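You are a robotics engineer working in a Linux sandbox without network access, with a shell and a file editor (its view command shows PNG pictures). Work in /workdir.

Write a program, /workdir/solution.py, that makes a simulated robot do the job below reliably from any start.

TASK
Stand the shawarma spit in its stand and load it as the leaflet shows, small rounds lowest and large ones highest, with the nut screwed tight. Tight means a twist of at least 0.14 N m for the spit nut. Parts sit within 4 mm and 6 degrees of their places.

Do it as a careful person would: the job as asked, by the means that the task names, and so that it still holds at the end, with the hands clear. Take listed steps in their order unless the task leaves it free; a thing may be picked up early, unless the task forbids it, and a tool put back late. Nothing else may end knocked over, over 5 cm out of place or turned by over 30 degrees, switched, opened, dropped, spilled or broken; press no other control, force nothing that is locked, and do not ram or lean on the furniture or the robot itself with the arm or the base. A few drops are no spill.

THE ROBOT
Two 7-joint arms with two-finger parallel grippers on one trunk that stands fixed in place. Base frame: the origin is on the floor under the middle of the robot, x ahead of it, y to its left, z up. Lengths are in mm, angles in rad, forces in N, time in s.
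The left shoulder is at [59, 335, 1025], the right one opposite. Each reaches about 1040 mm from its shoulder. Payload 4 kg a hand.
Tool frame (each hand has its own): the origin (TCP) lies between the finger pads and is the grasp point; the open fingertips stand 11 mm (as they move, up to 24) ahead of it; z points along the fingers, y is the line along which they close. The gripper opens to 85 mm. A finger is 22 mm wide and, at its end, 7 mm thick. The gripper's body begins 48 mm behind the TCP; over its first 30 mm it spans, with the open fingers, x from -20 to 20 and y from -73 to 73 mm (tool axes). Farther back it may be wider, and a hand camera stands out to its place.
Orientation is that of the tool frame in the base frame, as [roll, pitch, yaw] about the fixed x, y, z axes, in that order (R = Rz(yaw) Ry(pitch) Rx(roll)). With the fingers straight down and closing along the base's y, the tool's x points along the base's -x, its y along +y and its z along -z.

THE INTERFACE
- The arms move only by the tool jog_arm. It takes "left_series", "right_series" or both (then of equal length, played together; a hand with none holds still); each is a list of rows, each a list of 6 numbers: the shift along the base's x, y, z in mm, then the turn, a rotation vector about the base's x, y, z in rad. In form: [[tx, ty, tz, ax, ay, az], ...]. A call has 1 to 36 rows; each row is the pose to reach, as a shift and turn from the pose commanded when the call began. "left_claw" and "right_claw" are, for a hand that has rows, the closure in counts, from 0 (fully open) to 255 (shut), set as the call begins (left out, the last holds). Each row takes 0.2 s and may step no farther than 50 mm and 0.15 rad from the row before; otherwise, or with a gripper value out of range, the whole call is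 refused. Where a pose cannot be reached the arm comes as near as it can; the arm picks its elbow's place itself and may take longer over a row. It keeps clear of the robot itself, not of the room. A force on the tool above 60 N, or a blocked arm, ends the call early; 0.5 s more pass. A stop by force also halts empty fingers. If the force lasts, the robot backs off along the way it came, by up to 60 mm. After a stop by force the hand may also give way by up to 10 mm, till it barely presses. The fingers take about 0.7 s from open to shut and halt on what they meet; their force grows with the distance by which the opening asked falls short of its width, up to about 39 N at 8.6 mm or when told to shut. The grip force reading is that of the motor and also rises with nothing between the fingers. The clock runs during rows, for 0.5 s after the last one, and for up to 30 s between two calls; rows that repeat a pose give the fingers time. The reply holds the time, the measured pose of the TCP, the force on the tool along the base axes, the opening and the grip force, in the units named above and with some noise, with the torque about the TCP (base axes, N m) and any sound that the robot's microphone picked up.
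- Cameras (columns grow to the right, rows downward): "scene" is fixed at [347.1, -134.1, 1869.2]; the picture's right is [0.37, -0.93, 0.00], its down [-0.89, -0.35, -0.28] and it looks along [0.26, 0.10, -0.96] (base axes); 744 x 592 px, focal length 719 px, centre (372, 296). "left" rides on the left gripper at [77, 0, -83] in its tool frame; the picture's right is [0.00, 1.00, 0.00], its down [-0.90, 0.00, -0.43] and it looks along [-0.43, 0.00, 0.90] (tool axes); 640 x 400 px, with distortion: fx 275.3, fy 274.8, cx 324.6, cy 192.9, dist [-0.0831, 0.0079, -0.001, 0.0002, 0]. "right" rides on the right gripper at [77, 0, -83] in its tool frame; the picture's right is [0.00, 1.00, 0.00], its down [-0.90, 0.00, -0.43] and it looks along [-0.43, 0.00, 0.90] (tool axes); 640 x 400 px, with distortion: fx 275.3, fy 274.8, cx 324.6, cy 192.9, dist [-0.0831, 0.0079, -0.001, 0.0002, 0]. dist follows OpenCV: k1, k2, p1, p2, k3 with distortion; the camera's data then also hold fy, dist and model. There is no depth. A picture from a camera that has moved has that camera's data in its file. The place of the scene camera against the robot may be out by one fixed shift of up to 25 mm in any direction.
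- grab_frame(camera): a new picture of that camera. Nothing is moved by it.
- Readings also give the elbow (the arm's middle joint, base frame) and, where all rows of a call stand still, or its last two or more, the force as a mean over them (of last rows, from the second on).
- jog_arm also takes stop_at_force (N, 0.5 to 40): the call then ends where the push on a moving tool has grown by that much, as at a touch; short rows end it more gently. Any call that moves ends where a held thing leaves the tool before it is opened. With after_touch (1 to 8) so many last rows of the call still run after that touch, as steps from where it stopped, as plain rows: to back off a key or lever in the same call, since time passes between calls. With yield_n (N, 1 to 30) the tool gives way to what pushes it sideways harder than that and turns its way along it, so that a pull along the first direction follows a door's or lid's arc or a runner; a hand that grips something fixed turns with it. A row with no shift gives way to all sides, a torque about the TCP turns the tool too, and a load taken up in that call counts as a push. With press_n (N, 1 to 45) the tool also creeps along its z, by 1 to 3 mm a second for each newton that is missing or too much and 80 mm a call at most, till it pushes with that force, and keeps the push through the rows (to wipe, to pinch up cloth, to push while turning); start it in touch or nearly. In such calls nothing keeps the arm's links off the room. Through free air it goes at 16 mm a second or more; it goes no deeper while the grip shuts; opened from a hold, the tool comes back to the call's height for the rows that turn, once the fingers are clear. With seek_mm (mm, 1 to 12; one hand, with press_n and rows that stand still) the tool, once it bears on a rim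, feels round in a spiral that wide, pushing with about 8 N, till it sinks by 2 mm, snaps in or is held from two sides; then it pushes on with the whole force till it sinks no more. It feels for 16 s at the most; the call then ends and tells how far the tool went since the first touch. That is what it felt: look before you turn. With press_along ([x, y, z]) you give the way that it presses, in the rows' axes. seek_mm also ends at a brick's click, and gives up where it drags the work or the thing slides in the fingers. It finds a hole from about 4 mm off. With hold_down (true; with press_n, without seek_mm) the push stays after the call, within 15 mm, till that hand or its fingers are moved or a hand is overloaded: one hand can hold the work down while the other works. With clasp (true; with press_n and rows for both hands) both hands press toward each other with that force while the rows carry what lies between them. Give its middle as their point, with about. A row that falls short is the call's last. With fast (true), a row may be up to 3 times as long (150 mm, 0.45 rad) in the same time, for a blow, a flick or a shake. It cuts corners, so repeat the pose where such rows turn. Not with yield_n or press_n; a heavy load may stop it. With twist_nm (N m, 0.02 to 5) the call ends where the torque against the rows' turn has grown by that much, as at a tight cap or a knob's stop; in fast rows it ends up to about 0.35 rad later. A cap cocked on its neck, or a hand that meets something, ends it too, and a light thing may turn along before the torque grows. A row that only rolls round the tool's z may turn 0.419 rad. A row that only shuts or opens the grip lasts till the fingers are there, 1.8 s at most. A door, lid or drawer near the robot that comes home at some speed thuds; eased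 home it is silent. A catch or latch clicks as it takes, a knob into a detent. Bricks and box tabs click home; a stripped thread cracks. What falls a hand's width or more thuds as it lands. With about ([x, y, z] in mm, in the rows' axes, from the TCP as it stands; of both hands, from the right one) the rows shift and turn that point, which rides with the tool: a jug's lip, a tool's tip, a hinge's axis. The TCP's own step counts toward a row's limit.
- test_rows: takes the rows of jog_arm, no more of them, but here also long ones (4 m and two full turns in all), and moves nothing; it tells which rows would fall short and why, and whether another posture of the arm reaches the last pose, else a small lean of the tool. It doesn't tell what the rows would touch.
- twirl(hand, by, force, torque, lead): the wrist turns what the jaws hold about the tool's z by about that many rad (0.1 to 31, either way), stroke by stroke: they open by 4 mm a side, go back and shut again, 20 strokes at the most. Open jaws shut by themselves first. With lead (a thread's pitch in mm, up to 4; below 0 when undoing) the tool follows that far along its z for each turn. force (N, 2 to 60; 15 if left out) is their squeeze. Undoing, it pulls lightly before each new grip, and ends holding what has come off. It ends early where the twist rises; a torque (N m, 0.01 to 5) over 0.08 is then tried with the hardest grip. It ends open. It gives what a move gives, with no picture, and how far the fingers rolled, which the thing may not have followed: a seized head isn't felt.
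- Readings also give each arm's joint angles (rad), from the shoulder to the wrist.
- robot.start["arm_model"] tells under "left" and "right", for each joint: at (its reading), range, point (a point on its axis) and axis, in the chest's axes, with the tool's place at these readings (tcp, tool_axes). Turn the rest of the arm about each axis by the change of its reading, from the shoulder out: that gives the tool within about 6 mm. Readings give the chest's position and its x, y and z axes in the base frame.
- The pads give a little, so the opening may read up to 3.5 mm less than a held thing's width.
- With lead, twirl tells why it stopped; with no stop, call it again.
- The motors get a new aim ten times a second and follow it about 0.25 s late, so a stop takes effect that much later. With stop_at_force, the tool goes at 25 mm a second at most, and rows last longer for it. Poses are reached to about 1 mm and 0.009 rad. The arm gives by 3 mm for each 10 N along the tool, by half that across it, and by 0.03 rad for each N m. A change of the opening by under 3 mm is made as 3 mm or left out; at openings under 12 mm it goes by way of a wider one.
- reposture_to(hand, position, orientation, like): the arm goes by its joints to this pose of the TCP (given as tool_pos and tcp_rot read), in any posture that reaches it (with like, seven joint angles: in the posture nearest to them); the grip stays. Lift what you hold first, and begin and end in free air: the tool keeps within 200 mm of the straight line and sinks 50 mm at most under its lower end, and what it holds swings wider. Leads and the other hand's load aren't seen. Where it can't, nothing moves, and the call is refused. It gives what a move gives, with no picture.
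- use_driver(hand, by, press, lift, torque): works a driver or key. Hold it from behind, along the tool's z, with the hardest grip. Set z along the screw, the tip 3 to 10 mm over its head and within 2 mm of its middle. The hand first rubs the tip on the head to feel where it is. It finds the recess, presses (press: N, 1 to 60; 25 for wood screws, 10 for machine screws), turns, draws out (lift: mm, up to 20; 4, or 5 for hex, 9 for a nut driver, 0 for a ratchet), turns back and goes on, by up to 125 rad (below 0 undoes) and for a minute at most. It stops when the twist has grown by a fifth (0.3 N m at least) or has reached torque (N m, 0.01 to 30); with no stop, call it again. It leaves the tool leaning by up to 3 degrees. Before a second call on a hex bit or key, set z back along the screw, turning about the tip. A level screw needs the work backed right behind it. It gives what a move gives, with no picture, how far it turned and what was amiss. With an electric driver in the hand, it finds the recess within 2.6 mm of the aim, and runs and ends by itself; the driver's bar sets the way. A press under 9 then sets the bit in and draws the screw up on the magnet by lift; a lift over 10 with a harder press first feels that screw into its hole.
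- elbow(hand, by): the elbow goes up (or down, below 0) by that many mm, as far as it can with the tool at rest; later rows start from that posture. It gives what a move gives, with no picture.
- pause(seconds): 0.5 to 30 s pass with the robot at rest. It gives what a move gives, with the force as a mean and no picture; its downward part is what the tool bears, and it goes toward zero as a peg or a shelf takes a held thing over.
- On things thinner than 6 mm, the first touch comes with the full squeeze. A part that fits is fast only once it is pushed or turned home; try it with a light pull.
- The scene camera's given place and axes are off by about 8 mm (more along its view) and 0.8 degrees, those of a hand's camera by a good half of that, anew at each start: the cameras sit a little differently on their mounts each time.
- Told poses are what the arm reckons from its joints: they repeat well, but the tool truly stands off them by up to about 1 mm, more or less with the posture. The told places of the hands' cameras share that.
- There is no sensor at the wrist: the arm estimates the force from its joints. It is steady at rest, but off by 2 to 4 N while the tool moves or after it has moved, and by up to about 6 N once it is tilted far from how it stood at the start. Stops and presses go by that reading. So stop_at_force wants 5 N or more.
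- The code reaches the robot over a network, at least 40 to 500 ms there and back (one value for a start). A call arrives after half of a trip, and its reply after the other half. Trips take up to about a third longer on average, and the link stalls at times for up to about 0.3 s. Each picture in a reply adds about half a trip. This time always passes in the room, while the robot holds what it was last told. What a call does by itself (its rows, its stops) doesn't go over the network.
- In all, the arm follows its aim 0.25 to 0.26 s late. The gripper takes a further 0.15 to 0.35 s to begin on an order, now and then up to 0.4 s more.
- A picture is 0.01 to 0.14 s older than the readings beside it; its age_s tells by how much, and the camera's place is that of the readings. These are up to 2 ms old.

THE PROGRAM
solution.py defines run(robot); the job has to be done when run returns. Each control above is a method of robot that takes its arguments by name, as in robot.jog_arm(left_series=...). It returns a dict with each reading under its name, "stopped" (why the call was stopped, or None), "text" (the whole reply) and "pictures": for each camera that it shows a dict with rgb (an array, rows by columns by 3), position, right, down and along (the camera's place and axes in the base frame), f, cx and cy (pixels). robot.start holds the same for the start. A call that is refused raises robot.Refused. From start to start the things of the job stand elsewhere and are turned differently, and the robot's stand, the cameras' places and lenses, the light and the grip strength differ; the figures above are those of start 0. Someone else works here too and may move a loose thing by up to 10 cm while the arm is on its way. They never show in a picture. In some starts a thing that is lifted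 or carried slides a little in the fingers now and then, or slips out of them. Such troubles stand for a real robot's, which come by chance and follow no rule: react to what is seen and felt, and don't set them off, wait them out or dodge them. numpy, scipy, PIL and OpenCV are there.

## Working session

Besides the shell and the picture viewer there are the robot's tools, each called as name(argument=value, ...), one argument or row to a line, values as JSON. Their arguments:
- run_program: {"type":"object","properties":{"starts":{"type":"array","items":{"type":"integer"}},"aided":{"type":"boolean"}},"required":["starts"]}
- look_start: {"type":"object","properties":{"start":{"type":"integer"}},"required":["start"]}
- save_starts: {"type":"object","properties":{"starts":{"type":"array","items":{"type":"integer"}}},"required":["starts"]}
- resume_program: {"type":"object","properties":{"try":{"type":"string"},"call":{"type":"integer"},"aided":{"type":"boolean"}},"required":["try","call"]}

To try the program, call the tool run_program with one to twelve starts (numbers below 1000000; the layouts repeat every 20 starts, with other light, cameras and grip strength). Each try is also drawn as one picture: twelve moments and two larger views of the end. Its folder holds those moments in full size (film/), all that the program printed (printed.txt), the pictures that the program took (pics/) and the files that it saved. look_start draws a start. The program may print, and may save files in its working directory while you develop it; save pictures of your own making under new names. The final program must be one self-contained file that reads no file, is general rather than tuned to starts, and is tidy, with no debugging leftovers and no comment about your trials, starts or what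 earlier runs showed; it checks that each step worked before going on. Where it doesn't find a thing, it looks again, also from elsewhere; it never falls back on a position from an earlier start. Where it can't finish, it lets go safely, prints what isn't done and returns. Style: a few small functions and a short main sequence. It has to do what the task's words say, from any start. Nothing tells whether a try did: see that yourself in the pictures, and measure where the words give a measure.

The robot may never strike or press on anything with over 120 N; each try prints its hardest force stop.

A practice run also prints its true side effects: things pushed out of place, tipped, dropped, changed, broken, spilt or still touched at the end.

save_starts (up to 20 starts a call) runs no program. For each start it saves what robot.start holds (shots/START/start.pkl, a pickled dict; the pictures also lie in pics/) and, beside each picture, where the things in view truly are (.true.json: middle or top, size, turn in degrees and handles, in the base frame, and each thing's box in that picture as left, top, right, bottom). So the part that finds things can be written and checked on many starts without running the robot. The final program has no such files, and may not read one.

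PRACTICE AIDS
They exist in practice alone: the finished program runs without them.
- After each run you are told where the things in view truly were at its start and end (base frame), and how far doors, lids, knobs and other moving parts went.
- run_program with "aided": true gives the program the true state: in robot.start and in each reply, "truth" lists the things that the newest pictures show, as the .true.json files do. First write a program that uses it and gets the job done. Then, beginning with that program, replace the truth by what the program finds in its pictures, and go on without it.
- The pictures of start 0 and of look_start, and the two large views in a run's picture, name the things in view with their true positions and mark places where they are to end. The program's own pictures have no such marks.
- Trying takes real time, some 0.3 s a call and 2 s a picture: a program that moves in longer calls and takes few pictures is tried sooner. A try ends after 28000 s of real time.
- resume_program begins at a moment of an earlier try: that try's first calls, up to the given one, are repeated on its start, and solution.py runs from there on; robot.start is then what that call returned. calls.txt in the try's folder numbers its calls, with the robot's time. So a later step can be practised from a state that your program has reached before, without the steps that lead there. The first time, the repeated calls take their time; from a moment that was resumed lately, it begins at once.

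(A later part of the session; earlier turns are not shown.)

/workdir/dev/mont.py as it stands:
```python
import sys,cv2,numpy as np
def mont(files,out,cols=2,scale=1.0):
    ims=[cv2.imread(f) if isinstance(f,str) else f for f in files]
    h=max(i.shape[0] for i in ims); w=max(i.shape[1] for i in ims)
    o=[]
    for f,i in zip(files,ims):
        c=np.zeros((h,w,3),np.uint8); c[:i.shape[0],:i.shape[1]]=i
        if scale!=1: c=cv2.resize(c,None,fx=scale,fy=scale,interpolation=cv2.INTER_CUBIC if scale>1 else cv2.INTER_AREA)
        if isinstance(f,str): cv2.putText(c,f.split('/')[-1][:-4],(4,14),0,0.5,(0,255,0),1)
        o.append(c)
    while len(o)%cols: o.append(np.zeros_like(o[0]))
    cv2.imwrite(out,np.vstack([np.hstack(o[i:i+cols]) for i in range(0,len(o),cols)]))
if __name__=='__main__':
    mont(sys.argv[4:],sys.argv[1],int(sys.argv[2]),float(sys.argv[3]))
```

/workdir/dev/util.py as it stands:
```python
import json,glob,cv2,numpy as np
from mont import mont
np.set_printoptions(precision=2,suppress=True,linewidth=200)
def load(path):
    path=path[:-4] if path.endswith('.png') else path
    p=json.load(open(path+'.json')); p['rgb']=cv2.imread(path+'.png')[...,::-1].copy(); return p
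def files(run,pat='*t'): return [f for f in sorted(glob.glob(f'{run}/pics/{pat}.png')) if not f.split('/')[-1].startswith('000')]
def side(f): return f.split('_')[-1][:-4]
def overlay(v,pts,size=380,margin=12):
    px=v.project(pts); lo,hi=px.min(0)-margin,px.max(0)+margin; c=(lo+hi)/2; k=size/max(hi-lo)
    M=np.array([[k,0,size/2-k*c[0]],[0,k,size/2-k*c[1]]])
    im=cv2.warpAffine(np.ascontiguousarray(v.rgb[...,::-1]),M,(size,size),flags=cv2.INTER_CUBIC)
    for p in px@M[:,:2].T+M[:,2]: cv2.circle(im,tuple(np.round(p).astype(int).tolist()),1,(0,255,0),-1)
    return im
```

```bash
cd /workdir && cat dev/mk.sh && wc -l src/* && cat src/p1.py
```

```text
#!/bin/bash
cd /workdir
if [ "$1" = final ]; then cat src/p[1-9].py > solution.py; else cat src/p[1-9].py src/dbg.py $2 > solution.py; fi
python3 -m py_compile solution.py && python3 -m pyflakes solution.py 2>/dev/null; wc -l solution.py
   59 src/dbg.py
  347 src/p1.py
   91 src/p2.py
  160 src/p3.py
  237 src/p4.py
  894 total
"""Stand the shawarma spit in its stand and load it as the leaflet shows.

Lengths are in mm and directions in degrees. The pose of a thing is two rows: its middle and its axis.
Things are found by matching their outlines to the pictures of the two hand cameras.
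"""
import itertools

import cv2
import numpy as np
from scipy.optimize import least_squares
from scipy.spatial.transform import Rotation

AXES = np.eye(3)
FLAT, UP = AXES[:2], AXES[2]


class Mishap(Exception):
    """Something did not go as it should."""


def require(condition, complaint):
    if not condition:
        raise Mishap(complaint)


# ---------------------------------------------------------------- geometry

def dot(a, b):
    return np.einsum('...i,...i', a, b)


def unit(v):
    return v / (np.sqrt(dot(v, v))[..., None] + 1e-12)


def heading(azimuth):
    a = np.radians(azimuth)
    return np.stack([np.cos(a), np.sin(a), 0 * a], -1)


def turn(vector):
    return Rotation.from_rotvec(vector).as_matrix()


def posed(middle, axis=UP):
    return np.stack(np.broadcast_arrays(middle, axis), -2).astype(float)


def leeway(shifts, tilts=()):
    """The ways in which a pose may stray, from vectors for its middle and vectors for its axis."""
    return np.array([[shift, 0 * UP] for shift in shifts] + [[0 * UP, tilt] for tilt in tilts], float)


def strayed(poses, amounts, spread):
    poses = poses + np.tensordot(amounts, spread, 1)
    return posed(poses[..., 0, :], unit(poses[..., 1, :]))


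def spokes(axis, count):
    """Unit vectors all round an axis."""
    first = unit(np.cross(axis, [0.8, 0.1, 0.6]))
    angle = np.linspace(0, 2 * np.pi, count, endpoint=False)[:, None]
    return np.cos(angle) * first + np.sin(angle) * np.cross(axis, first)


def grid(low, high, step):
    lines = [np.arange(a, b + step / 2, step) for a, b in zip(low, high)]
    return np.stack(np.meshgrid(*lines, indexing='ij'), -1).reshape(-1, 3)


# ---------------------------------------------------------------- shapes
# edges(poses, eye) gives points on the edges that show from the eye, and the edges' directions there.

class Part:
    """A turned body with a hole along its axis; the profile lists (radius, height) of its rings."""

    def __init__(self, name, profile, hole, tint, squeeze=0):
        self.name, self.profile, self.hole, self.tint, self.squeeze = name, np.array(profile, float), hole, tint, squeeze
        self.radius, self.height = self.profile[:, 0].max(), np.ptp(self.profile[:, 1])

    def edges(self, poses, eye, count=24):
        middle, axis = poses[..., :1, :], poses[..., 1:, :]
        out = spokes(axis, count)
        sight = unit(eye - middle - self.radius * out)
        face, flank = dot(axis, sight), dot(out, sight)
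        normal = np.stack([abs(face), -np.sign(face) * flank], -1)
        ring = self.profile[(normal @ self.profile.T).argmax(-1)]
        return (middle + ring[..., :1] * out + ring[..., 1:] * axis,
                np.cross(normal[..., :1] * out + normal[..., 1:] * axis, sight))

    def details(self, pose, eye):
        """The outline and the mouth of the hole."""
        points, along = self.edges(pose, eye, 48)
        out = spokes(pose[1], 24)
        mouth = pose[0] + np.sign((eye - pose[0]) @ pose[1]) * pose[1] * self.height / 2 + self.hole * out
        return np.r_[points, mouth], np.r_[along, np.cross(pose[1], out)]


class Rod:
    """The sides of a stepped rod; each stretch is (radius, from, to) along its axis."""
    tint = None

    def __init__(self, *stretches):
        self.rings = np.array([(side * radius, height) for radius, low, high in stretches
                               for height in np.linspace(low, high, 8) for side in (-1, 1)])

    def edges(self, poses, eye):
        middle, axis = poses[..., :1, :], poses[..., 1:, :]
        points = middle + self.rings[:, :1] * unit(np.cross(axis, eye - middle)) + self.rings[:, 1:] * axis
        return points, np.broadcast_to(axis, points.shape)

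    details = edges


class Spike(Rod):
    """The upper end of the spit, from a height on, with the face of its stud."""

    def __init__(self, bare):
        low = np.clip(bare + 6, SHOULDER - 70, SHOULDER - 3)
        super().__init__((2.8, SHOULDER + 3, TIP - 2), *[(5, low, SHOULDER - 3)] * int(low < SHOULDER - 6))

    def details(self, pose, eye):
        out = spokes(pose[1], 12)
        points, along = self.edges(pose, eye)
        return np.r_[points, pose[0] + (TIP - 0.4) * pose[1] + 2.5 * out], np.r_[along, np.cross(pose[1], out)]


class Square:
    """A level square; its axis runs along a side."""
    tint = None

    def __init__(self, side):
        self.side = side

    def edges(self, poses, eye):
        middle, axis = poses[..., :1, :], poses[..., 1:, :]
        along = np.concatenate([axis, np.cross(UP, axis), -axis, np.cross(axis, UP)], -2).repeat(8, -2)
        offset = np.tile(np.linspace(-0.38, 0.38, 8), 4)[:, None]
        return middle + self.side * (np.cross(along, UP) / 2 + offset * along), along

    details = edges


class Pads:
    """The edges of the open fingers' pads, in the tool frame."""
    tint = None
    lines = np.array([[(11, 44, -24), (11, 44, 4)], [(11, 49, -24), (11, 49, 4)], [(-11, 42.6, -24), (-11, 42.6, 2)],
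                      [(-5, 42.6, 10.5), (5, 42.6, 10.5)], [(11, 44.6, -27), (11, 48, -27)], [(11, 43, 7), (11, 48, 7)]])

    def edges(self, poses, eye):
        start, end = np.r_[self.lines, self.lines * [1, -1, 1]].swapaxes(0, 1)
        points = poses[..., :1, :] + np.linspace(start, end, 5).reshape(-1, 3)
        return points, np.broadcast_to(np.tile(unit(end - start), (5, 1)), points.shape)

    details = edges


def slab(radius, height, bevel):
    return [(radius - bevel * k, side * (height / 2 - bevel * (1 - k))) for side in (-1, 1) for k in (0, 1)]


CHICKEN, CREAM, STEEL, TEAL = (0.48, -0.46), (0.13, -0.14), (0.04, -0.05), (-0.32, 0.14)  # log red and blue over green
PLATE = Part('foot plate', slab(41, 6, 0.5), 6.5, STEEL)
SMALL = Part('small round', slab(42.5, 14, 2.5), 6.5, CHICKEN, 10)
FAT = Part('fat round', slab(47.5, 14, 2.5), 6.5, CREAM, 11)
MEDIUM = Part('medium round', slab(52.5, 14, 2.5), 6.5, CHICKEN, 10)
LARGE = Part('large round', slab(62.5, 14, 2.5), 6.5, CHICKEN, 9)
ONION = Part('onion half', [(26.5, -10), (27, -3), (25.5, 1), (22, 5), (17, 8), (10, 10)], 7, (0.55, 0.08), 50)
TOMATO = Part('tomato', [(12, -17), (19, -13.5), (24, -8), (26.5, -2.5), (26.5, 2.5), (24, 8), (19, 13.5), (12, 17)],
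              7, (0.92, -0.33), 50)
COLLAR = Part('top collar', slab(17.5, 12, 0.5), 6.7, STEEL)
NUT = Part('spit nut', slab(13.3, 15, 1), 4.2, (0.22, -0.85))
ROUNDS = [PLATE, SMALL, SMALL, FAT, MEDIUM, MEDIUM, MEDIUM, FAT, LARGE, LARGE, LARGE]  # in the leaflet's order
TOPS = [ONION, TOMATO, COLLAR, NUT]

RIM, SOCKET, HOLDER = Part('rim of the tray', [(85.5, 0)], 84, STEEL), Square(32), Square(54)
FLANGE = Part('flange of the spit', slab(13, 6, 0.5), 5, None)  # the pose of the spit is that of its flange
SHOULDER, TIP = 217, 231  # heights on the spit
SHAFT = Rod((5, 20, 110), (5, 120, 210))


# ---------------------------------------------------------------- pictures

CAMERA = np.array([77.0, 0.0, -83.0])  # the hand camera in the tool frame
CAMERA_AXES = np.array([[0, 1, 0], [-0.903, 0, -0.43], [-0.43, 0, 0.903]])
MOUNT = np.outer([1, 0, 0], -CAMERA_AXES @ CAMERA)


class View:
    """A picture with the place and the lens of its camera."""

    def __init__(self, picture, tool, mount, grey):
        u, _, vt = np.linalg.svd(np.array([picture['right'], picture['down'], picture['along']], float))
        self.picture, self.tool, self.told_axes = picture, tool, u @ vt
        self.lens = np.array([[picture['f'], 0, picture['cx']], [0, picture['fy'], picture['cy']], [0, 0, 1]], float)
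        self.dist = np.array(picture['dist'], float)
        self.remount(mount)
        self.rgb, self.grey = picture['rgb'], grey
        self.smooth = cv2.GaussianBlur(self.rgb.astype(np.float32), (0, 0), 0.7)
        dy, dx = np.gradient(self.smooth, axis=(0, 1))
        flow = cv2.GaussianBlur(np.dstack([dot(dx, dx) - dot(dy, dy), 2 * dot(dx, dy), dot(dx, dx) + dot(dy, dy)]), (0, 0), 1.2)
        self.contours = flow[..., :2] / (flow[..., 2:] + 60)  # cosine and sine of twice the gradient's angle

    def remount(self, mount):
        """Place the camera; mount holds the TCP in its frame, the error of its axes and the error of its arm."""
        self.axes = turn(mount[1]).T @ self.told_axes
        self.eye = self.tool - mount[0] @ self.axes + mount[2]

    def project(self, points):
        local = (points - self.eye) @ self.axes.T
        x, y = (np.clip(local[..., k] / np.maximum(local[..., 2], 1), -2, 2) for k in (0, 1))
        k1, k2, p1, p2, k3 = self.dist
        r = x * x + y * y
        gain = 1 + r * (k1 + r * (k2 + r * k3)) + 2 * (p1 * y + p2 * x)
        return np.stack([x * gain + p2 * r, y * gain + p1 * r], -1) * self.lens.diagonal()[:2] + self.lens[:2, 2]

    def trace(self, points, along):
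        """Where edges lie in the picture, and the way across them."""
        pixels = self.project(points)
        return pixels, unit(self.project(points + 0.5 * along) - pixels)[..., ::-1] * [1, -1]

    def holds(self, pixels):
        return ((pixels > 2) & (pixels < np.array(self.rgb.shape[1::-1]) - 3)).all(-1)

    def tints(self, points):
        """The colour at points, regardless of brightness, and whether they glare."""
        colour = sample(self.smooth, self.project(points))
        return np.log((colour[..., ::2] + 8) / (colour[..., 1:2] + 8)) - self.grey, colour[..., 1] > 240

    def likeness(self, tint, points):
        seen, glare = self.tints(points)
        miss = seen - np.clip(seen @ tint / np.dot(tint, tint), 0.7, 1.4)[..., None] * np.array(tint)
        return np.maximum(np.exp(-dot(miss, miss) / (0.1 + 0.12 * np.hypot(*tint)) ** 2), 0.8 * glare)


def sample(image, pixels):
    return cv2.remap(image, pixels.astype(np.float32), None, cv2.INTER_LINEAR, borderMode=cv2.BORDER_REPLICATE)


def evidence(shape, poses, view):
    """Per pose, how much of the shape's outline shows in the shape's colour, and how much lies in the picture."""
    points, along = shape.edges(poses, view.eye)
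    pixels, across = view.trace(points, along)
    x, y = across[..., 0], across[..., 1]
    match = dot(sample(view.contours, pixels), np.stack([x * x - y * y, 2 * x * y], -1))
    if shape.tint:
        match *= view.likeness(shape.tint, 0.75 * points + 0.25 * poses[:, :1])
    inside = view.holds(pixels)
    return np.stack([(match * inside).mean(-1), inside.mean(-1)], -1)


def ranked(shape, poses, views, keep):
    """The poses that match best, with their scores; poor ones are dropped picture by picture."""
    sums = np.zeros((len(poses), 2))
    for count, view in enumerate(views, 1):
        sums += np.concatenate([evidence(shape, some, view) for some in np.array_split(poses, len(poses) // 2000 + 1)])
        best = np.argsort(-(sums[:, 0] + 0.3) / (sums[:, 1] + 1))[:max(keep, len(poses) // (2 if count > 1 else 1))]
        poses, sums = poses[best], sums[best]
    scores = sums[:, 0] / np.maximum(sums[:, 1], 0.4 * len(views))
    best = np.argsort(-scores)[:keep]
    return poses[best], scores[best]


def search(shape, guesses, views, spread):
    """The best pose near any of the guesses, and its score; the rows of spread are the ways in which it may stray."""
    random = np.random.default_rng(0)
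    poses, scores = ranked(shape, guesses, views, 40)
    for scale in (1, 0.6, 0.3):
        strays = strayed(poses, scale * random.normal(size=(15, len(poses), len(spread))), spread)
        poses, scores = ranked(shape, np.concatenate([poses, *strays]), views, 40)
    return fit(shape, poses[0], views, spread), scores[0]


def nearest_edges(view, pixels, across, reach):
    """The colour steps next to the given pixels, and how much each is to be trusted."""
    steps = np.arange(-reach - 1, reach + 1.01, 0.25)
    line = sample(view.smooth, pixels[:, None] + steps[:, None] * across[:, None])
    slope, steps = np.linalg.norm(line[:, 4:] - line[:, :-4], axis=-1), steps[2:-2]
    peak = np.pad((slope[:, 1:-1] >= slope[:, 2:]) & (slope[:, 1:-1] >= slope[:, :-2]), ((0, 0), (1, 1)))
    best = (peak * np.sqrt(slope) * np.exp(-(steps / reach) ** 2)).argmax(1)
    trust = (peak * slope ** 2 / (slope ** 2 + 64))[np.arange(len(best)), best] * view.holds(pixels)
    return pixels + steps[best, None] * across, trust


def fit(shape, guess, views, spread):
    """Settle a pose on the edges that lie next to its own."""
    def misses(change, found):
        gaps = [trust * dot(view.project(shape.details(strayed(guess, change, spread), view.eye)[0]) - pixels, across)
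                for view, across, pixels, trust in found]
        return np.concatenate(gaps + [0.3 * change])

    change = np.zeros(len(spread))
    for reach in (4, 3, 2):
        traces = [(view, *view.trace(*shape.details(strayed(guess, change, spread), view.eye))) for view in views]
        found = [(view, across, *nearest_edges(view, pixels, across, reach)) for view, pixels, across in traces]
        change = least_squares(misses, change, loss='cauchy', f_scale=reach / 4, max_nfev=10, args=(found,)).x
    return strayed(guess, change, spread)


def ray_gaps(a, b, rays_a, rays_b):
    """For pairs of rays from two views: by how many pixels they miss each other, and where they meet."""
    rays_a, rays_b, base = rays_a @ a.axes, rays_b @ b.axes, b.eye - a.eye
    normal = np.cross(rays_a, rays_b)
    far_a, far_b = (dot(np.cross(base, rays), normal) / (dot(normal, normal) + 1e-12) for rays in (rays_b, rays_a))
    return a.lens[0, 0] * (unit(normal) @ base) / np.hypot(far_a, far_b), a.eye + far_a[:, None] * rays_a, np.minimum(far_a, far_b)


def shared_marks(views):
    """For each two views, the rays to the marks that both show."""
    sift, marks = cv2.SIFT_create(1500, contrastThreshold=0.015, enable_precise_upscale=True), []
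    for view in views:
        spots, looks = sift.detectAndCompute(cv2.cvtColor(view.rgb, cv2.COLOR_RGB2GRAY), None)
        flat = cv2.undistortPointsIter(np.array([[spot.pt] for spot in spots]), view.lens, view.dist, None, None, (3, 30, 1e-9))
        marks.append((view, unit(np.c_[flat[:, 0], np.ones(len(flat))]), looks))
    for (a, rays_a, looks_a), (b, rays_b, looks_b) in itertools.combinations(marks, 2):
        pairs = [(p.queryIdx, p.trainIdx) for p, q in cv2.BFMatcher().knnMatch(looks_a, looks_b, 2) if p.distance < 0.7 * q.distance]
        i, j = np.array(pairs, int).reshape(-1, 2).T
        gap, _, far = ray_gaps(a, b, rays_a[i], rays_b[j])
        good = (abs(gap) < 12) & (far > 140) & (far < 900)
        yield a, b, rays_a[i[good]], rays_b[j[good]]


def seen_tcp(views):
    """Where the TCP lies in the frame of a camera, told from the fingers that show in all of its views."""
    picture = dict(views[0].picture, rgb=np.median([view.rgb for view in views], 0), **dict(zip(('right', 'down', 'along'), CAMERA_AXES)))
    guesses = around(posed(0 * UP), (16, 16, 26), 1.6, CAMERA_AXES)
    return CAMERA_AXES @ (find('gripper', Pads(), guesses, [View(picture, 0 * UP, MOUNT, 0)], leeway(AXES))[0] - CAMERA)


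def calibrate(left, right):
    """Find how the two cameras sit on their mounts; also gives the places of the marks that they saw."""
    shared, tcps = list(shared_marks(left + right)), [seen_tcp(left), seen_tcp(right)]

    def mounts(errors):
        return np.stack([tcps, 0.008 * errors[:6].reshape(2, 3), np.outer([0.6, -0.6], errors[6:])], 1)

    def gaps(errors):
        for views, mount in zip((left, right), mounts(errors)):
            for view in views:
                view.remount(mount)
        return np.concatenate([ray_gaps(*pair)[0] for pair in shared])

    errors = np.zeros(9)
    for scale in (2, 0.3):
        errors = least_squares(lambda e: np.r_[gaps(e), np.tile(0.1 * e, 16)], errors, loss='cauchy', f_scale=scale).x
    agree = abs(gaps(errors)) < 0.5
    return mounts(errors), np.concatenate([ray_gaps(*pair)[1] for pair in shared])[agree]
```

```bash
cd /workdir && cat src/p2.py src/p3.py
```

```text
# ---------------------------------------------------------------- finding the things

WORKTOP = np.array([[380.0, -540.0], [860.0, 540.0]])  # the corners of what the hands look over


def worktop(height, step):
    return grid((*WORKTOP[0], height), (*WORKTOP[1], height), step)


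def around(pose, reach, step, axes=AXES):
    """Poses like this one within a box; reach is counted along the rows of axes."""
    return posed(pose[0] + grid(-np.array(reach), reach, step) @ axes, pose[1])


def find(name, shape, guesses, views, spread, least=0.3):
    pose, score = search(shape, guesses, views, spread)
    require(score > least, f'the {name} is not to be seen')
    return pose


def find_square(name, shape, middle, views):
    guesses = np.concatenate([around(posed(middle, heading(yaw)), (4, 4, 2), 2) for yaw in range(-45, 45, 4)])
    return find(name, shape, guesses, views, leeway(AXES, 0.02 * FLAT))


def find_stand(views, marks):
    """The pose of the top of the stand's socket."""
    low = np.percentile(marks[((marks[:, :2] > WORKTOP[0]) & (marks[:, :2] < WORKTOP[1])).all(1), 2], 8)
    rim = find('tray', RIM, posed(worktop(low + 20, 6)), views, leeway(np.diag([3, 3, 5])))
    return find_square('stand', SOCKET, rim[0] + 15 * UP, views)


def find_spit(views, table):
    """The poses of the spit and of its holder."""
    spit = find('spit', SHAFT, posed(worktop(table + 37, 4)), views, leeway(2 * FLAT, 0.01 * FLAT))
    return spit, find_square('holder', HOLDER, spit[0] - 33 * UP, views)


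def rack_places(views, table):
    """Poses on the floors of the racks, with their axes along the racks."""
    floor = worktop(table + 6, 4)
    rows = floor.reshape(-1, len(np.unique(floor[:, 1])), 3)
    teal = np.mean([view.likeness(TEAL, rows) * view.holds(view.project(rows)) for view in views], 0) > 0.1
    count, labels = cv2.connectedComponents(cv2.dilate(teal.astype(np.uint8), np.ones((7, 7))))
    for spots in (rows[teal & (labels == label)] for label in range(1, count)):
        if len(spots) > 200:
            a, b, c, _ = np.c_[cv2.boxPoints(cv2.minAreaRect(spots[:, :2].astype(np.float32))), np.full(4, table + 6)]
            short, long = sorted((a - b, c - b), key=np.linalg.norm)
            along, across = np.meshgrid(np.linspace(0, 1, 130), np.linspace(0.25, 0.75, 11))
            yield posed(b + along.reshape(-1, 1) * long + across.reshape(-1, 1) * short, unit(long))


def find_racked(parts, views, table):
    """Those of the parts that stand in the racks, as (part, pose). The best match claims its slot first."""
    places, matches, found = np.concatenate(list(rack_places(views, table))), [], []
    for part in dict.fromkeys(parts):
        poses, scores = ranked(part, places + [part.radius * UP, 0 * UP], views, 300)
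        matches += [(part is PLATE, -score, part, pose) for pose, score in zip(poses, scores) if score > 0.17]
    wanted = list(parts)
    for _, _, part, pose in sorted(matches, key=lambda match: match[:2]):
        if part in wanted and all(abs((pose[0] - other[0]) @ other[1]) > 25 for _, other in found):
            wanted.remove(part)
            found.append((part, fit(part, pose, views, leeway(2 * FLAT))))
    return found


def find_parts(parts, views, table):
    """Where the parts are, as (part, pose); those that do not show are left out."""
    found = find_racked([part for part in parts if part in ROUNDS], views, table)
    for part in (part for part in parts if part in TOPS):
        pose, score = search(part, posed(worktop(table + part.height / 2, 4)), views, leeway(2 * FLAT))
        if score > 0.3:
            found.append((part, pose))
    return found


def find_again(part, pose, views):
    """The pose of a part from close by; it may have rolled in its slot or been moved on the table."""
    if part in TOPS:
        return find(part.name, part, around(pose, (110, 110, 0), 2.5), views, leeway(1.5 * FLAT))
    slot = np.array([np.cross(pose[1], UP), pose[1], UP])
    return find(part.name, part, around(pose, (24, 6, 0), 1.5, slot), views, leeway(slot[:2], 0.015 * slot[::2]), 0.2)


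def find_tip(spit, bare, views):
    """The tip of the spit, which has some play in its socket; the rod is bare from the given height on."""
    shape = Spike(bare - spit[0, 2])
    guesses = posed(spit[0], unit(UP + grid((-5, -5, 0), (5, 5, 0), 0.5) / TIP))
    return spit[0] + TIP * find('tip of the spit', shape, guesses, views, leeway((), FLAT / TIP), 0.1)[1]


# ---------------------------------------------------------------- the arms

# Places of the hand as (x, y outward, z), with its heading inward, its tilt from straight down and its roll.
HOME = (580, 270, 1080), 15, 65
SURVEY = [((560, 270, 1110), 10, 30), ((500, 220, 1110), 20, 40, 55), ((500, 340, 1110), 0, 40, -55),
          ((660, 360, 1090), 10, 20, -55), ((680, 210, 1090), 20, 25, 55), ((640, 420, 1090), 55, 40),
          ((560, 180, 1110), -25, 35)]
WRIST_DOWN, WRIST_UP = (0.1, 0.1, 0.1, 1.7, -0.1, 0.8, 0.1), (0.1, 0.1, 0.1, 2.3, 0.6, -0.45, -0.4)  # joint angles
OPEN = 85


class Arm:
    """One arm with its gripper and its camera. A stance is a place of the tool with the tool's axes."""

    def __init__(self, robot, side):
        self.robot, self.side, self.sign = robot, side, 1 if side == 'left' else -1
        self.reply, self.mount, self.grey = robot.start, MOUNT, np.zeros(2)
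        self.opening = OPEN

    def read(self, name):
        return np.array(self.reply[f'{self.side}_{name}'])

    @property
    def place(self):
        return self.read('tool_pos')

    @property
    def axes(self):
        return Rotation.from_euler('xyz', self.read('tcp_rot')).as_matrix()

    @property
    def holding(self):
        return self.read('gripper_width') > self.opening + 1.3

    def own(self, x, y, z):
        return np.array([x, self.sign * y, z], float)

    def inward(self, angle):
        return heading(-self.sign * angle)

    def leaning(self, inward, tilt, roll=0):
        ahead, sine, cosine = self.inward(inward), np.sin(np.radians(tilt)), np.cos(np.radians(tilt))
        x, z = cosine * ahead + sine * UP, sine * ahead - cosine * UP
        return np.column_stack([x, np.cross(z, x), z]) @ turn(-self.sign * np.radians(roll) * UP)

    def stance(self, place, *angles):
        return self.own(*place), self.leaning(*angles)

    def move(self, *way, step=40, **options):
        """Go through the stances; tells whether the tool came to the last one unhindered."""
        path = [(self.place, self.axes)]
        for place, axes in way:
            start, start_axes = path[-1]
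            swing = Rotation.from_matrix(axes @ start_axes.T).as_rotvec()
            count = int(max(np.linalg.norm(place - start) / step, np.linalg.norm(swing) / 0.12)) + 1
            path += [(start + k / count * (place - start), turn(k / count * swing) @ start_axes) for k in range(1, count + 1)]
        for first in range(1, len(path), 36):
            part = path[first:first + 36]
            rows = [np.r_[place - self.place, Rotation.from_matrix(axes @ self.axes.T).as_rotvec()].tolist() for place, axes in part]
            self.reply = self.robot.jog_arm(**{f'{self.side}_series': rows, f'{self.side}_claw': round(255 - 3 * self.opening)}, **options)
            if self.reply['stopped'] or np.linalg.norm(self.place - part[-1][0]) > 6:
                return False
        return True

    def go(self, *way, **options):
        require(self.move(*way, **options), f'the {self.side} hand did not get where it was to go')

    def shift(self, vector, **options):
        return self.move((self.place + vector, self.axes), **options)

    def settle(self, place, axes):
        """Go to a stance as exactly as the arm can."""
        for _ in range(3):
            self.go((place, axes), step=20)
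            if np.linalg.norm((self.place - place)[:2]) < 0.7:
                return

    def grip(self, opening):
        self.opening = float(opening)
        self.shift(0 * UP)

    def reposture(self, stance, joints):
        if np.abs(self.read('joint angles') - joints).max() > 0.7:
            self.reply = self.robot.reposture_to(hand=self.side, position=stance[0].tolist(), like=list(joints),
                                                 orientation=Rotation.from_matrix(stance[1]).as_euler('xyz').tolist())

    def home(self):
        """Rise, go home with the empty hand open, and unwind the arm if it needs that."""
        home = self.stance(*HOME)
        if np.linalg.norm(self.place - home[0]) > 10:
            self.go((np.r_[self.place[:2], max(self.place[2], 1060)], self.axes), home)
        self.reposture(home, WRIST_UP)

    def look(self):
        return View(self.robot.grab_frame(camera=self.side)['pictures'][self.side], self.place, self.mount, self.grey)

    def survey(self):
        """Pictures of this side of the table from many directions."""
        self.opening = OPEN
        self.go((self.own(420, 330, 1150), self.axes))
        self.reposture(self.stance(*SURVEY[0]), WRIST_DOWN)
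        views = []
        for stance in SURVEY:
            self.go(self.stance(*stance))
            views.append(self.look())
        self.go(self.stance(*SURVEY[0]))
        self.reposture(self.stance(*HOME), WRIST_UP)
        return views

    def relative(self, pose):
        """A pose in the tool frame."""
        return posed(pose[0] - self.place, pose[1]) @ self.axes

    def absolute(self, held):
        return held @ self.axes.T + [self.place, 0 * UP]


class Bench:
    """The two arms and what they know of the table."""

    def __init__(self, robot):
        self.left, self.right = self.arms = Arm(robot, 'left'), Arm(robot, 'right')
        self.views, self.found = [], []
        self.socket = self.table = self.spit = self.top = None

    def hands_for(self, place):
        """The arm that works on this side, and the one that watches."""
        return self.arms if place[1] > 0 else self.arms[::-1]

    def look(self):
        return [arm.look() for arm in self.arms]

    def survey(self):
        left, right = (arm.survey() for arm in self.arms)
        self.views = [view for pair in zip(left, right) for view in pair]
        return left, right

    def get_bearings(self):
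        """Calibrate both cameras on what they see, and find the stand."""
        sets = self.survey()
        mounts, marks = calibrate(*sets)
        for arm, views, mount in zip(self.arms, sets, mounts):
            spots = worktop(np.median(marks[:, 2]), 20)[:, None]
            arm.mount = mount
            arm.grey = arm.grey + np.median(np.concatenate([view.tints(spots)[0][view.holds(view.project(spots))] for view in views]), 0)
            for view in views:
                view.grey = arm.grey
        self.socket = find_stand(self.views, marks)
        self.table = self.socket[0, 2] - 34

    def watch(self, arm):
        """Let an arm look down on the spit."""
        axes = arm.leaning(45, 70)
        place = self.spit[0] + (TIP + 227) * UP - 160 * arm.inward(45) - axes @ CAMERA
        if np.linalg.norm(arm.place - place) > 10:
            arm.opening = OPEN
            arm.home()
            arm.go((place, axes))
```

```bash
cd /workdir && cat src/p4.py src/dbg.py dev/rv.py
```

```text
# ---------------------------------------------------------------- the spit

def find_held_spit(arm, watcher, held):
    """The pose of the spit in the tool frame; it may have slid down between the pads."""
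    pose, view = arm.absolute(held), watcher.look()
    require(arm.holding, 'the spit slipped out of the fingers')
    frame = np.array([np.cross(UP, arm.axes[:, 1]), arm.axes[:, 1], UP])
    pose[0] -= 20 * UP
    pose = find('flange', FLANGE, around(pose, (4, 0, 26), 1, frame), [view], leeway(frame[::2]), 0.2)
    return arm.relative(pose)


def stand_spit(bench):
    spit, holder = find_spit(bench.views, bench.table)
    arm, watcher = bench.hands_for(spit[0])
    watcher.go(watcher.stance((560, 200, 1000), 35, 70), (bench.socket[0] + watcher.own(-80, 100, 126), watcher.leaning(50, 70)))
    axes = arm.leaning(25, 55)
    before = spit[0] + 73 * UP - 70 * axes[:, 2]
    arm.opening = OPEN
    arm.go((np.r_[before[:2], arm.place[2]], axes), (before, axes))
    views = bench.look()
    spit = find('spit', SHAFT, around(spit, (30, 30, 0), 2), views, leeway(FLAT, 0.005 * FLAT))
    bench.socket = fit(SOCKET, bench.socket, views, leeway(FLAT, 0.01 * FLAT))
    arm.go((spit[0] + 73 * spit[1] - 8 * axes[:, 2], axes), step=10, stop_at_force=10)
    arm.grip(0)
    held = arm.relative(spit)
    arm.shift(55 * UP, step=10)
    held = find_held_spit(arm, watcher, held)
    twist = (np.arctan2(np.cross(holder[1], bench.socket[1])[2], holder[1] @ bench.socket[1]) + np.pi / 4) % (np.pi / 2) - np.pi / 4
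    seat = bench.socket[0] + 3 * UP
    arm.go((np.r_[arm.place[:2], seat[2] + 50 - axes[2] @ held[0]], axes), step=10)
    axes = turn(twist * UP) @ axes
    arm.go((seat + 50 * UP - axes @ held[0], axes), step=10, stop_at_force=10)
    held = find_held_spit(arm, watcher, held)
    arm.settle(seat + 36 * UP - axes @ held[0], axes)
    arm.shift(-45 * UP, step=4, stop_at_force=8)
    for angle in (0, 3, 6, 9, 6, 3, 0, -3, -6, -9, -6, -3, 0, 4, 8, 12, 15, 10, 5, 0, -4, -8, -12, -15):
        if arm.absolute(held)[0, 2] < seat[2] + 15:
            break
        turned = turn(np.radians(angle) * UP) @ axes
        stance = np.r_[(seat - turned @ held[0])[:2], arm.place[2]], turned
        arm.move(stance, stance, stance, press_n=8, press_along=[0, 0, -1])
    arm.shift(-20 * UP, step=4, stop_at_force=10)
    require(arm.absolute(held)[0, 2] < seat[2] + 15, 'the spit does not go into the stand')
    arm.grip(40)
    arm.go((arm.place - 60 * arm.axes[:, 2], arm.axes), step=20)
    bench.spit = posed(seat)
    find('spit in the stand', SHAFT, around(bench.spit, (1, 1, 0), 1), bench.look(), leeway(0.5 * FLAT, 0.005 * FLAT))
    bench.top = seat[2] + 3
    watcher.go(watcher.stance((560, 200, 1000), 35, 70))
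    for each in bench.arms:
        each.home()


# ---------------------------------------------------------------- loading

MISSES = np.array([(0, 0, 0), (0, 0, 0), (1.5, 0, 0), (-1.5, 0, 0), (0, 1.5, 0), (0, -1.5, 0)])
HOVER = 12


def grasp(arm, part, pose, table):
    """The stance that takes a part, the way from which it is looked at first, and the opening for it."""
    if part in ROUNDS:
        across = -np.sign(pose[1, 1]) * pose[1]
        ahead = unit(np.cross(UP, across))
        z = np.sin(np.pi / 3) * ahead - np.cos(np.pi / 3) * np.cross(across, ahead)
        return pose[0] - (part.radius - 0.5) * z, np.column_stack([np.cross(across, z), across, z]), -50 * z, part.radius / 2
    axes = arm.leaning(30, 42)
    place = np.r_[pose[0, :2], table + (14 if part is TOMATO else 11)] - axes @ [-4, 0, 15]
    return place, axes, 60 * UP, 2 * part.radius + 16


def take(bench, arm, part, pose):
    """Pick a part up after a close look at it; gives its pose in the tool frame."""
    for _ in range(3):
        place, axes, back, arm.opening = grasp(arm, part, pose, bench.table)
        arm.go((place + back + 90 * UP, axes), (place + back, axes))
        expected, pose = pose, find_again(part, pose, bench.look())
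        if np.linalg.norm(pose[0] - expected[0]) < 25:
            break
        arm.shift(90 * UP)
    place, axes, back, _ = grasp(arm, part, pose, bench.table)
    arm.go((place + back, axes), (place, axes), step=8, stop_at_force=8)
    arm.grip(part.squeeze)
    require(arm.holding, f'the fingers missed the {part.name}')
    middle, axis = arm.relative(pose)
    return posed(middle * [1, 0, 1], AXES[1] if part in ROUNDS else axis)


def carry(bench, arm, part, held):
    """Lift a part and bring it beside the tip of the spit, its hole upright; gives the tool's axes there."""
    level = bench.spit[0] + (TIP + HOVER + part.height / 2) * UP
    arm.go((arm.place + 50 * UP, arm.axes), step=12)
    require(arm.holding, f'the {part.name} slipped out of the fingers')
    if part in ROUNDS:
        axes, ahead = arm.leaning(28, 90, 90 * arm.sign), (part.radius + 15) * arm.inward(28)
        way = [(arm.place + (level - arm.absolute(held)[0]) * UP, arm.axes), (level + arm.own(-10, 160, 6) - axes @ held[0], axes)]
    else:
        axes, ahead = arm.leaning(55, 42), (part.radius + 35) * arm.inward(55)
        way = [(arm.place + 70 * UP, axes), (level + arm.own(-70, 130, 20) - axes @ held[0], axes)]
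    arm.go(*way, (level - ahead - axes @ held[0], axes), step=35)
    return axes


def find_held(arm, part, held, views):
    """The pose of a part in the tool frame; it may have slid or pivoted between the pads."""
    require(arm.holding, f'the {part.name} slipped out of the fingers')
    frame = arm.axes.T
    if part in ROUNDS:
        guesses, spread = around(arm.absolute(held), (42, 0, 30), 1.5, frame), leeway(frame[::2])
    else:
        guesses, spread = around(arm.absolute(held), (15, 0, 15), 1, frame), leeway(frame[::2], 0.03 * frame[::2])
    return arm.relative(find(part.name, part, guesses, views, spread, 0.2))


def thread(bench, arm, part, held, axes):
    """Set the hole of a held part over the tip of the spit and lower it on; gives its pose in the tool frame."""
    beside = arm.place
    for miss in MISSES:
        views = bench.look()
        held, tip = find_held(arm, part, held, views), find_tip(bench.spit, bench.top, views)
        axis = axes @ held[1] * np.sign(axes[2] @ held[1])
        if axis[2] < 0.993:
            axes = turn(np.cross(axis, UP)) @ axes
        over = tip + miss + (HOVER + part.height / 2) * UP - axes @ held[0]
        arm.go((np.r_[arm.place[:2], over[2]], axes))
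        arm.settle(over, axes)
        depth = min(34, tip[2] - bench.top + 1)
        arm.shift(-(HOVER + depth) * UP, step=4, stop_at_force=7)
        sunk = over[2] - HOVER - arm.place[2]
        if not arm.holding or sunk > (4.5 if part is NUT else depth - 4):
            return held
        arm.go((over, axes), (np.r_[beside[:2], over[2]], axes), step=15)
    raise Mishap(f'the {part.name} does not go onto the spit')


def lay(bench, arm, part, held):
    """Lower a threaded part as far as the fingers fit, let it go and draw the hand back."""
    if part in ROUNDS:
        height = max(bench.table + 105, bench.top + part.height / 2 + 24)
        opening, back = np.clip(2 * (height - bench.top - 16), part.height + 10, OPEN), -45 * arm.axes[:, 2]
    else:
        height = bench.top + part.height / 2 + 1
        opening, back = 2 * part.radius + 16, 40 * UP - 50 * arm.inward(55)
    arm.shift((height - arm.absolute(held)[0, 2]) * UP, step=5, stop_at_force=15 if part in ROUNDS else 7)
    arm.grip(opening)
    arm.go((arm.place + back, arm.axes), step=10)


def on_stack(bench, part):
    """Whether the part shows on top of the stack."""
    seat = posed(np.r_[bench.spit[0, :2], bench.top + part.height / 2])
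    pose, score = search(part, around(seat, (3, 3, 18), 1.5), bench.look(), leeway(AXES))
    return score > 0.2 and abs(pose[0, 2] - seat[0, 2]) < 5


def knurl(arm, held):
    """Where the nut is, and the phase of its 24 knurls."""
    view = arm.look()
    pose = find('nut', NUT, around(held, (4, 4, 0), 1), [view], leeway(0.5 * FLAT))
    ring = sample(view.smooth, view.project(pose[0] + 7 * UP + 13.2 * spokes(UP, 240))[None])[0].sum(1)
    return pose, np.angle(np.fft.rfft(ring)[24])


def screw_nut(bench, arm, watcher, held):
    """Turn the nut down stroke by stroke with the hardest grip, till it stays behind in the turning fingers."""
    watcher.home()
    nut, seat = arm.absolute(held), bench.spit[0, 2] + SHOULDER + NUT.height / 2
    sweep, stalls, phase = np.linspace(28, -84.5, 18)[::arm.sign] * -1, 0, np.nan
    for stroke in range(36):
        arm.grip(38)
        arm.go(*[(nut[0] - arm.leaning(angle, 42) @ held[0], arm.leaning(angle, 42)) for angle in sweep[::-1]
                 if stroke or arm.sign * (55 - angle) > 0])
        if stroke > 14:
            before, (_, phase) = phase, knurl(arm, nut)
            stalls = stalls + 1 if np.cos(phase - before) > 0.3 else 0
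            if stalls == 2:
                break
        arm.grip(0)
        require(arm.holding, 'the fingers missed the nut')
        way = []
        for angle in sweep[1:]:
            nut[0, 2] = max(seat, nut[0, 2] - abs(sweep[1] - sweep[0]) / 360)
            way.append((nut[0] - arm.leaning(angle, 42) @ held[0], arm.leaning(angle, 42)))
        arm.go(*way)
    arm.go((arm.place + 45 * UP, arm.axes), step=15)
    require(stalls == 2, 'the nut does not come tight')


def load(bench, parts):
    part = parts[0]
    for _ in range(5):
        mine = [entry for entry in bench.found if entry[0] is part]
        try:
            require(mine, f'the {part.name} is not to be seen')
            pose = mine[0][1]
            bench.found = [entry for entry in bench.found if entry is not mine[0]]
            arm, watcher = bench.hands_for(pose[0])
            arm.home()
            bench.watch(watcher)
            held = take(bench, arm, part, pose)
            axes = carry(bench, arm, part, held)
            held = thread(bench, arm, part, held, axes)
            if part is NUT:
                screw_nut(bench, arm, watcher, held)
            else:
                lay(bench, arm, part, held)
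            if part is NUT or on_stack(bench, part):
                bench.top += part.height
                arm.go((arm.place + arm.own(-10, 100, 0), arm.axes))
                return
            raise Mishap(f'the {part.name} is not on the stack')
        except Mishap as mishap:
            print(mishap)
            for arm in bench.arms:
                arm.grip(min(OPEN, arm.opening + 15))
                arm.home()
            bench.survey()
            bench.found = find_parts(parts, bench.views, bench.table)
    raise Mishap(f'the {part.name} is not on the spit')


def run(robot):
    bench, parts = Bench(robot), ROUNDS + TOPS
    try:
        bench.get_bearings()
        bench.found = find_parts(parts, bench.views, bench.table)
        stand_spit(bench)
        while parts:
            load(bench, parts)
            parts.pop(0)
    except Mishap as mishap:
        print(mishap, '- not done:', ', '.join(part.name for part in parts))
    for arm in bench.arms:
        arm.home()


# ---- development logging
import pickle, time, traceback, inspect
np.set_printoptions(precision=2, suppress=True, linewidth=220)
_S = dict(f=None, n=0, views=[], truth={}, clock=0, bench=None)
def log(*a):
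    if _S['f'] is None: _S['f'] = open('log.txt', 'w')
    __builtins__['print'](*a, file=_S['f'], flush=True) if isinstance(__builtins__, dict) else __builtins__.print(*a, file=_S['f'], flush=True)
_print = print
def print(*a):
    _print(*a); log('PRINT', *a)
def _where(skip=('go', 'move', 'shift', 'settle', 'grip', 'find', 'search', '_search', '_fit', 'call', '_look', 'look', '<listcomp>', '<genexpr>')):
    f = inspect.currentframe().f_back.f_back
    while f and f.f_code.co_name in skip: f = f.f_back
    return f'{f.f_code.co_name}:{f.f_lineno}'
class _Spy:
    def __init__(s, r): s.r = r; s.start = r.start; s.Refused = r.Refused
    def __getattr__(s, name):
        def call(**k):
            _S['n'] += 1
            r = getattr(s.r, name)(**k)
            _S['clock'] = r.get('clock', _S['clock'])
            if r.get('truth'): _S['truth'] = r['truth']
            if name != 'grab_frame':
                sd = k.get('hand') or ('left' if 'left_series' in k else 'right')
                ex = [l[:110] for l in r['text'].split('\n') if 'heard' in l or 'out of reach' in l]
                log(f"{_S['n']:4d} {r['clock']:6.1f} {name[:3]} {_where():22s} {sd[0]}", np.array(r[sd + '_tool_pos']), 'F', np.array(r[sd + '_wrist_force']).round(0), 'w', r[sd + '_gripper_width'], r[sd + '_grasp_force'],
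                    'q', np.array(r[sd + '_joint angles']).round(1), ('STOP ' + r['stopped'][:100]) if r['stopped'] else '', *ex)
            return r
        return call
_look0, _search0, _run0 = Arm.look, search, run
def _look(self):
    v = _look0(self); v.n = _S['n']
    _S['views'].append(dict(n=_S['n'], side=self.side, tool=self.place, axes=self.axes, opening=self.opening, where=_where(), truth=_S['truth']))
    pickle.dump(dict(views=_S['views'], cal={a.side: (a.mount, a.grey) for a in _S['bench'].arms}), open('views.pkl', 'wb'))
    return v
Arm.look = _look
def _search(shape, guesses, views, spread, *a, **k):
    t = time.time(); pose, score = _search0(shape, guesses, views, spread, *a, **k)
    name = getattr(shape, 'name', type(shape).__name__); note = ''
    key = 'shawarma' if name in ('Spike', 'Rod') or 'flange' in name else name.split()[-1] if name.split()[0] in ('top', 'spit') else name.split()[0]
    T = sorted([x for x in _S['truth'] if key in x['name']], key=lambda x: np.linalg.norm(np.array(x['centre']) - pose[0]))
    if T: note = f"true {T[0]['centre']} tilt {T[0]['tilt']} err {(pose[0] - T[0]['centre'] + (100 * pose[1] if key == 'shawarma' else 0)).round(1)}"
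    if name == 'Spike': note += f' tip {pose[0] + TIP * pose[1]}'
    log(f'     see {_where():18s} {name}', pose[0].round(1), pose[1], f'score {score:.2f}', [getattr(v, 'n', 0) for v in views[:2]], f'{time.time() - t:.1f}s', note)
    return pose, score
search = _search
_init0 = Bench.__init__
def _init(self, robot): _init0(self, robot); _S['bench'] = self
Bench.__init__ = _init
_parts0 = find_parts
def find_parts(*a, **k):
    found = _parts0(*a, **k)
    for e in found: log('     found', e[0].name, e[1][0].round(1), e[1][1])
    return found
def run(robot):
    try: _run0(_Spy(robot))
    except BaseException: log(traceback.format_exc()); raise
"""Offline access to the views of a run."""
import sys,pickle,glob,types,numpy as np,cv2
sys.path.insert(0,'/workdir/dev')
from util import load,overlay
from mont import mont
S=types.ModuleType('S'); exec(compile(''.join(open(f).read() for f in sorted(glob.glob('/workdir/src/p[1-9].py'))),'src','exec'),S.__dict__)
class Run:
    def __init__(s,name):
        s.dir='/workdir/runs/'+name; d=pickle.load(open(s.dir+'/views.pkl','rb')); s.cal=d['cal']
        fs=[f for f in glob.glob(s.dir+'/pics/*.png') if not f.split('/')[-1].startswith('000_')]
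        fs.sort(key=lambda f:int(f.split('/')[-1].split('_')[0]))
        s.meta={v['n']:dict(v,file=f) for v,f in zip(d['views'],fs)}
        assert all(m['side'] in m['file'] for m in s.meta.values())
    def view(s,n):
        m=s.meta[n]; mount,grey=s.cal[m['side']]
        v=S.View(load(m['file']),m['tool'],mount,grey); v.n=n; v.meta=m; return v
    def truth(s,n,key):
        return [t for t in s.meta[n]['truth'] if key in t['name']]
    def show(s,ns,out='/workdir/v/a.png',cols=2,scale=1.3):
        mont([s.meta[n]['file'] for n in ns],out,cols,scale)
```

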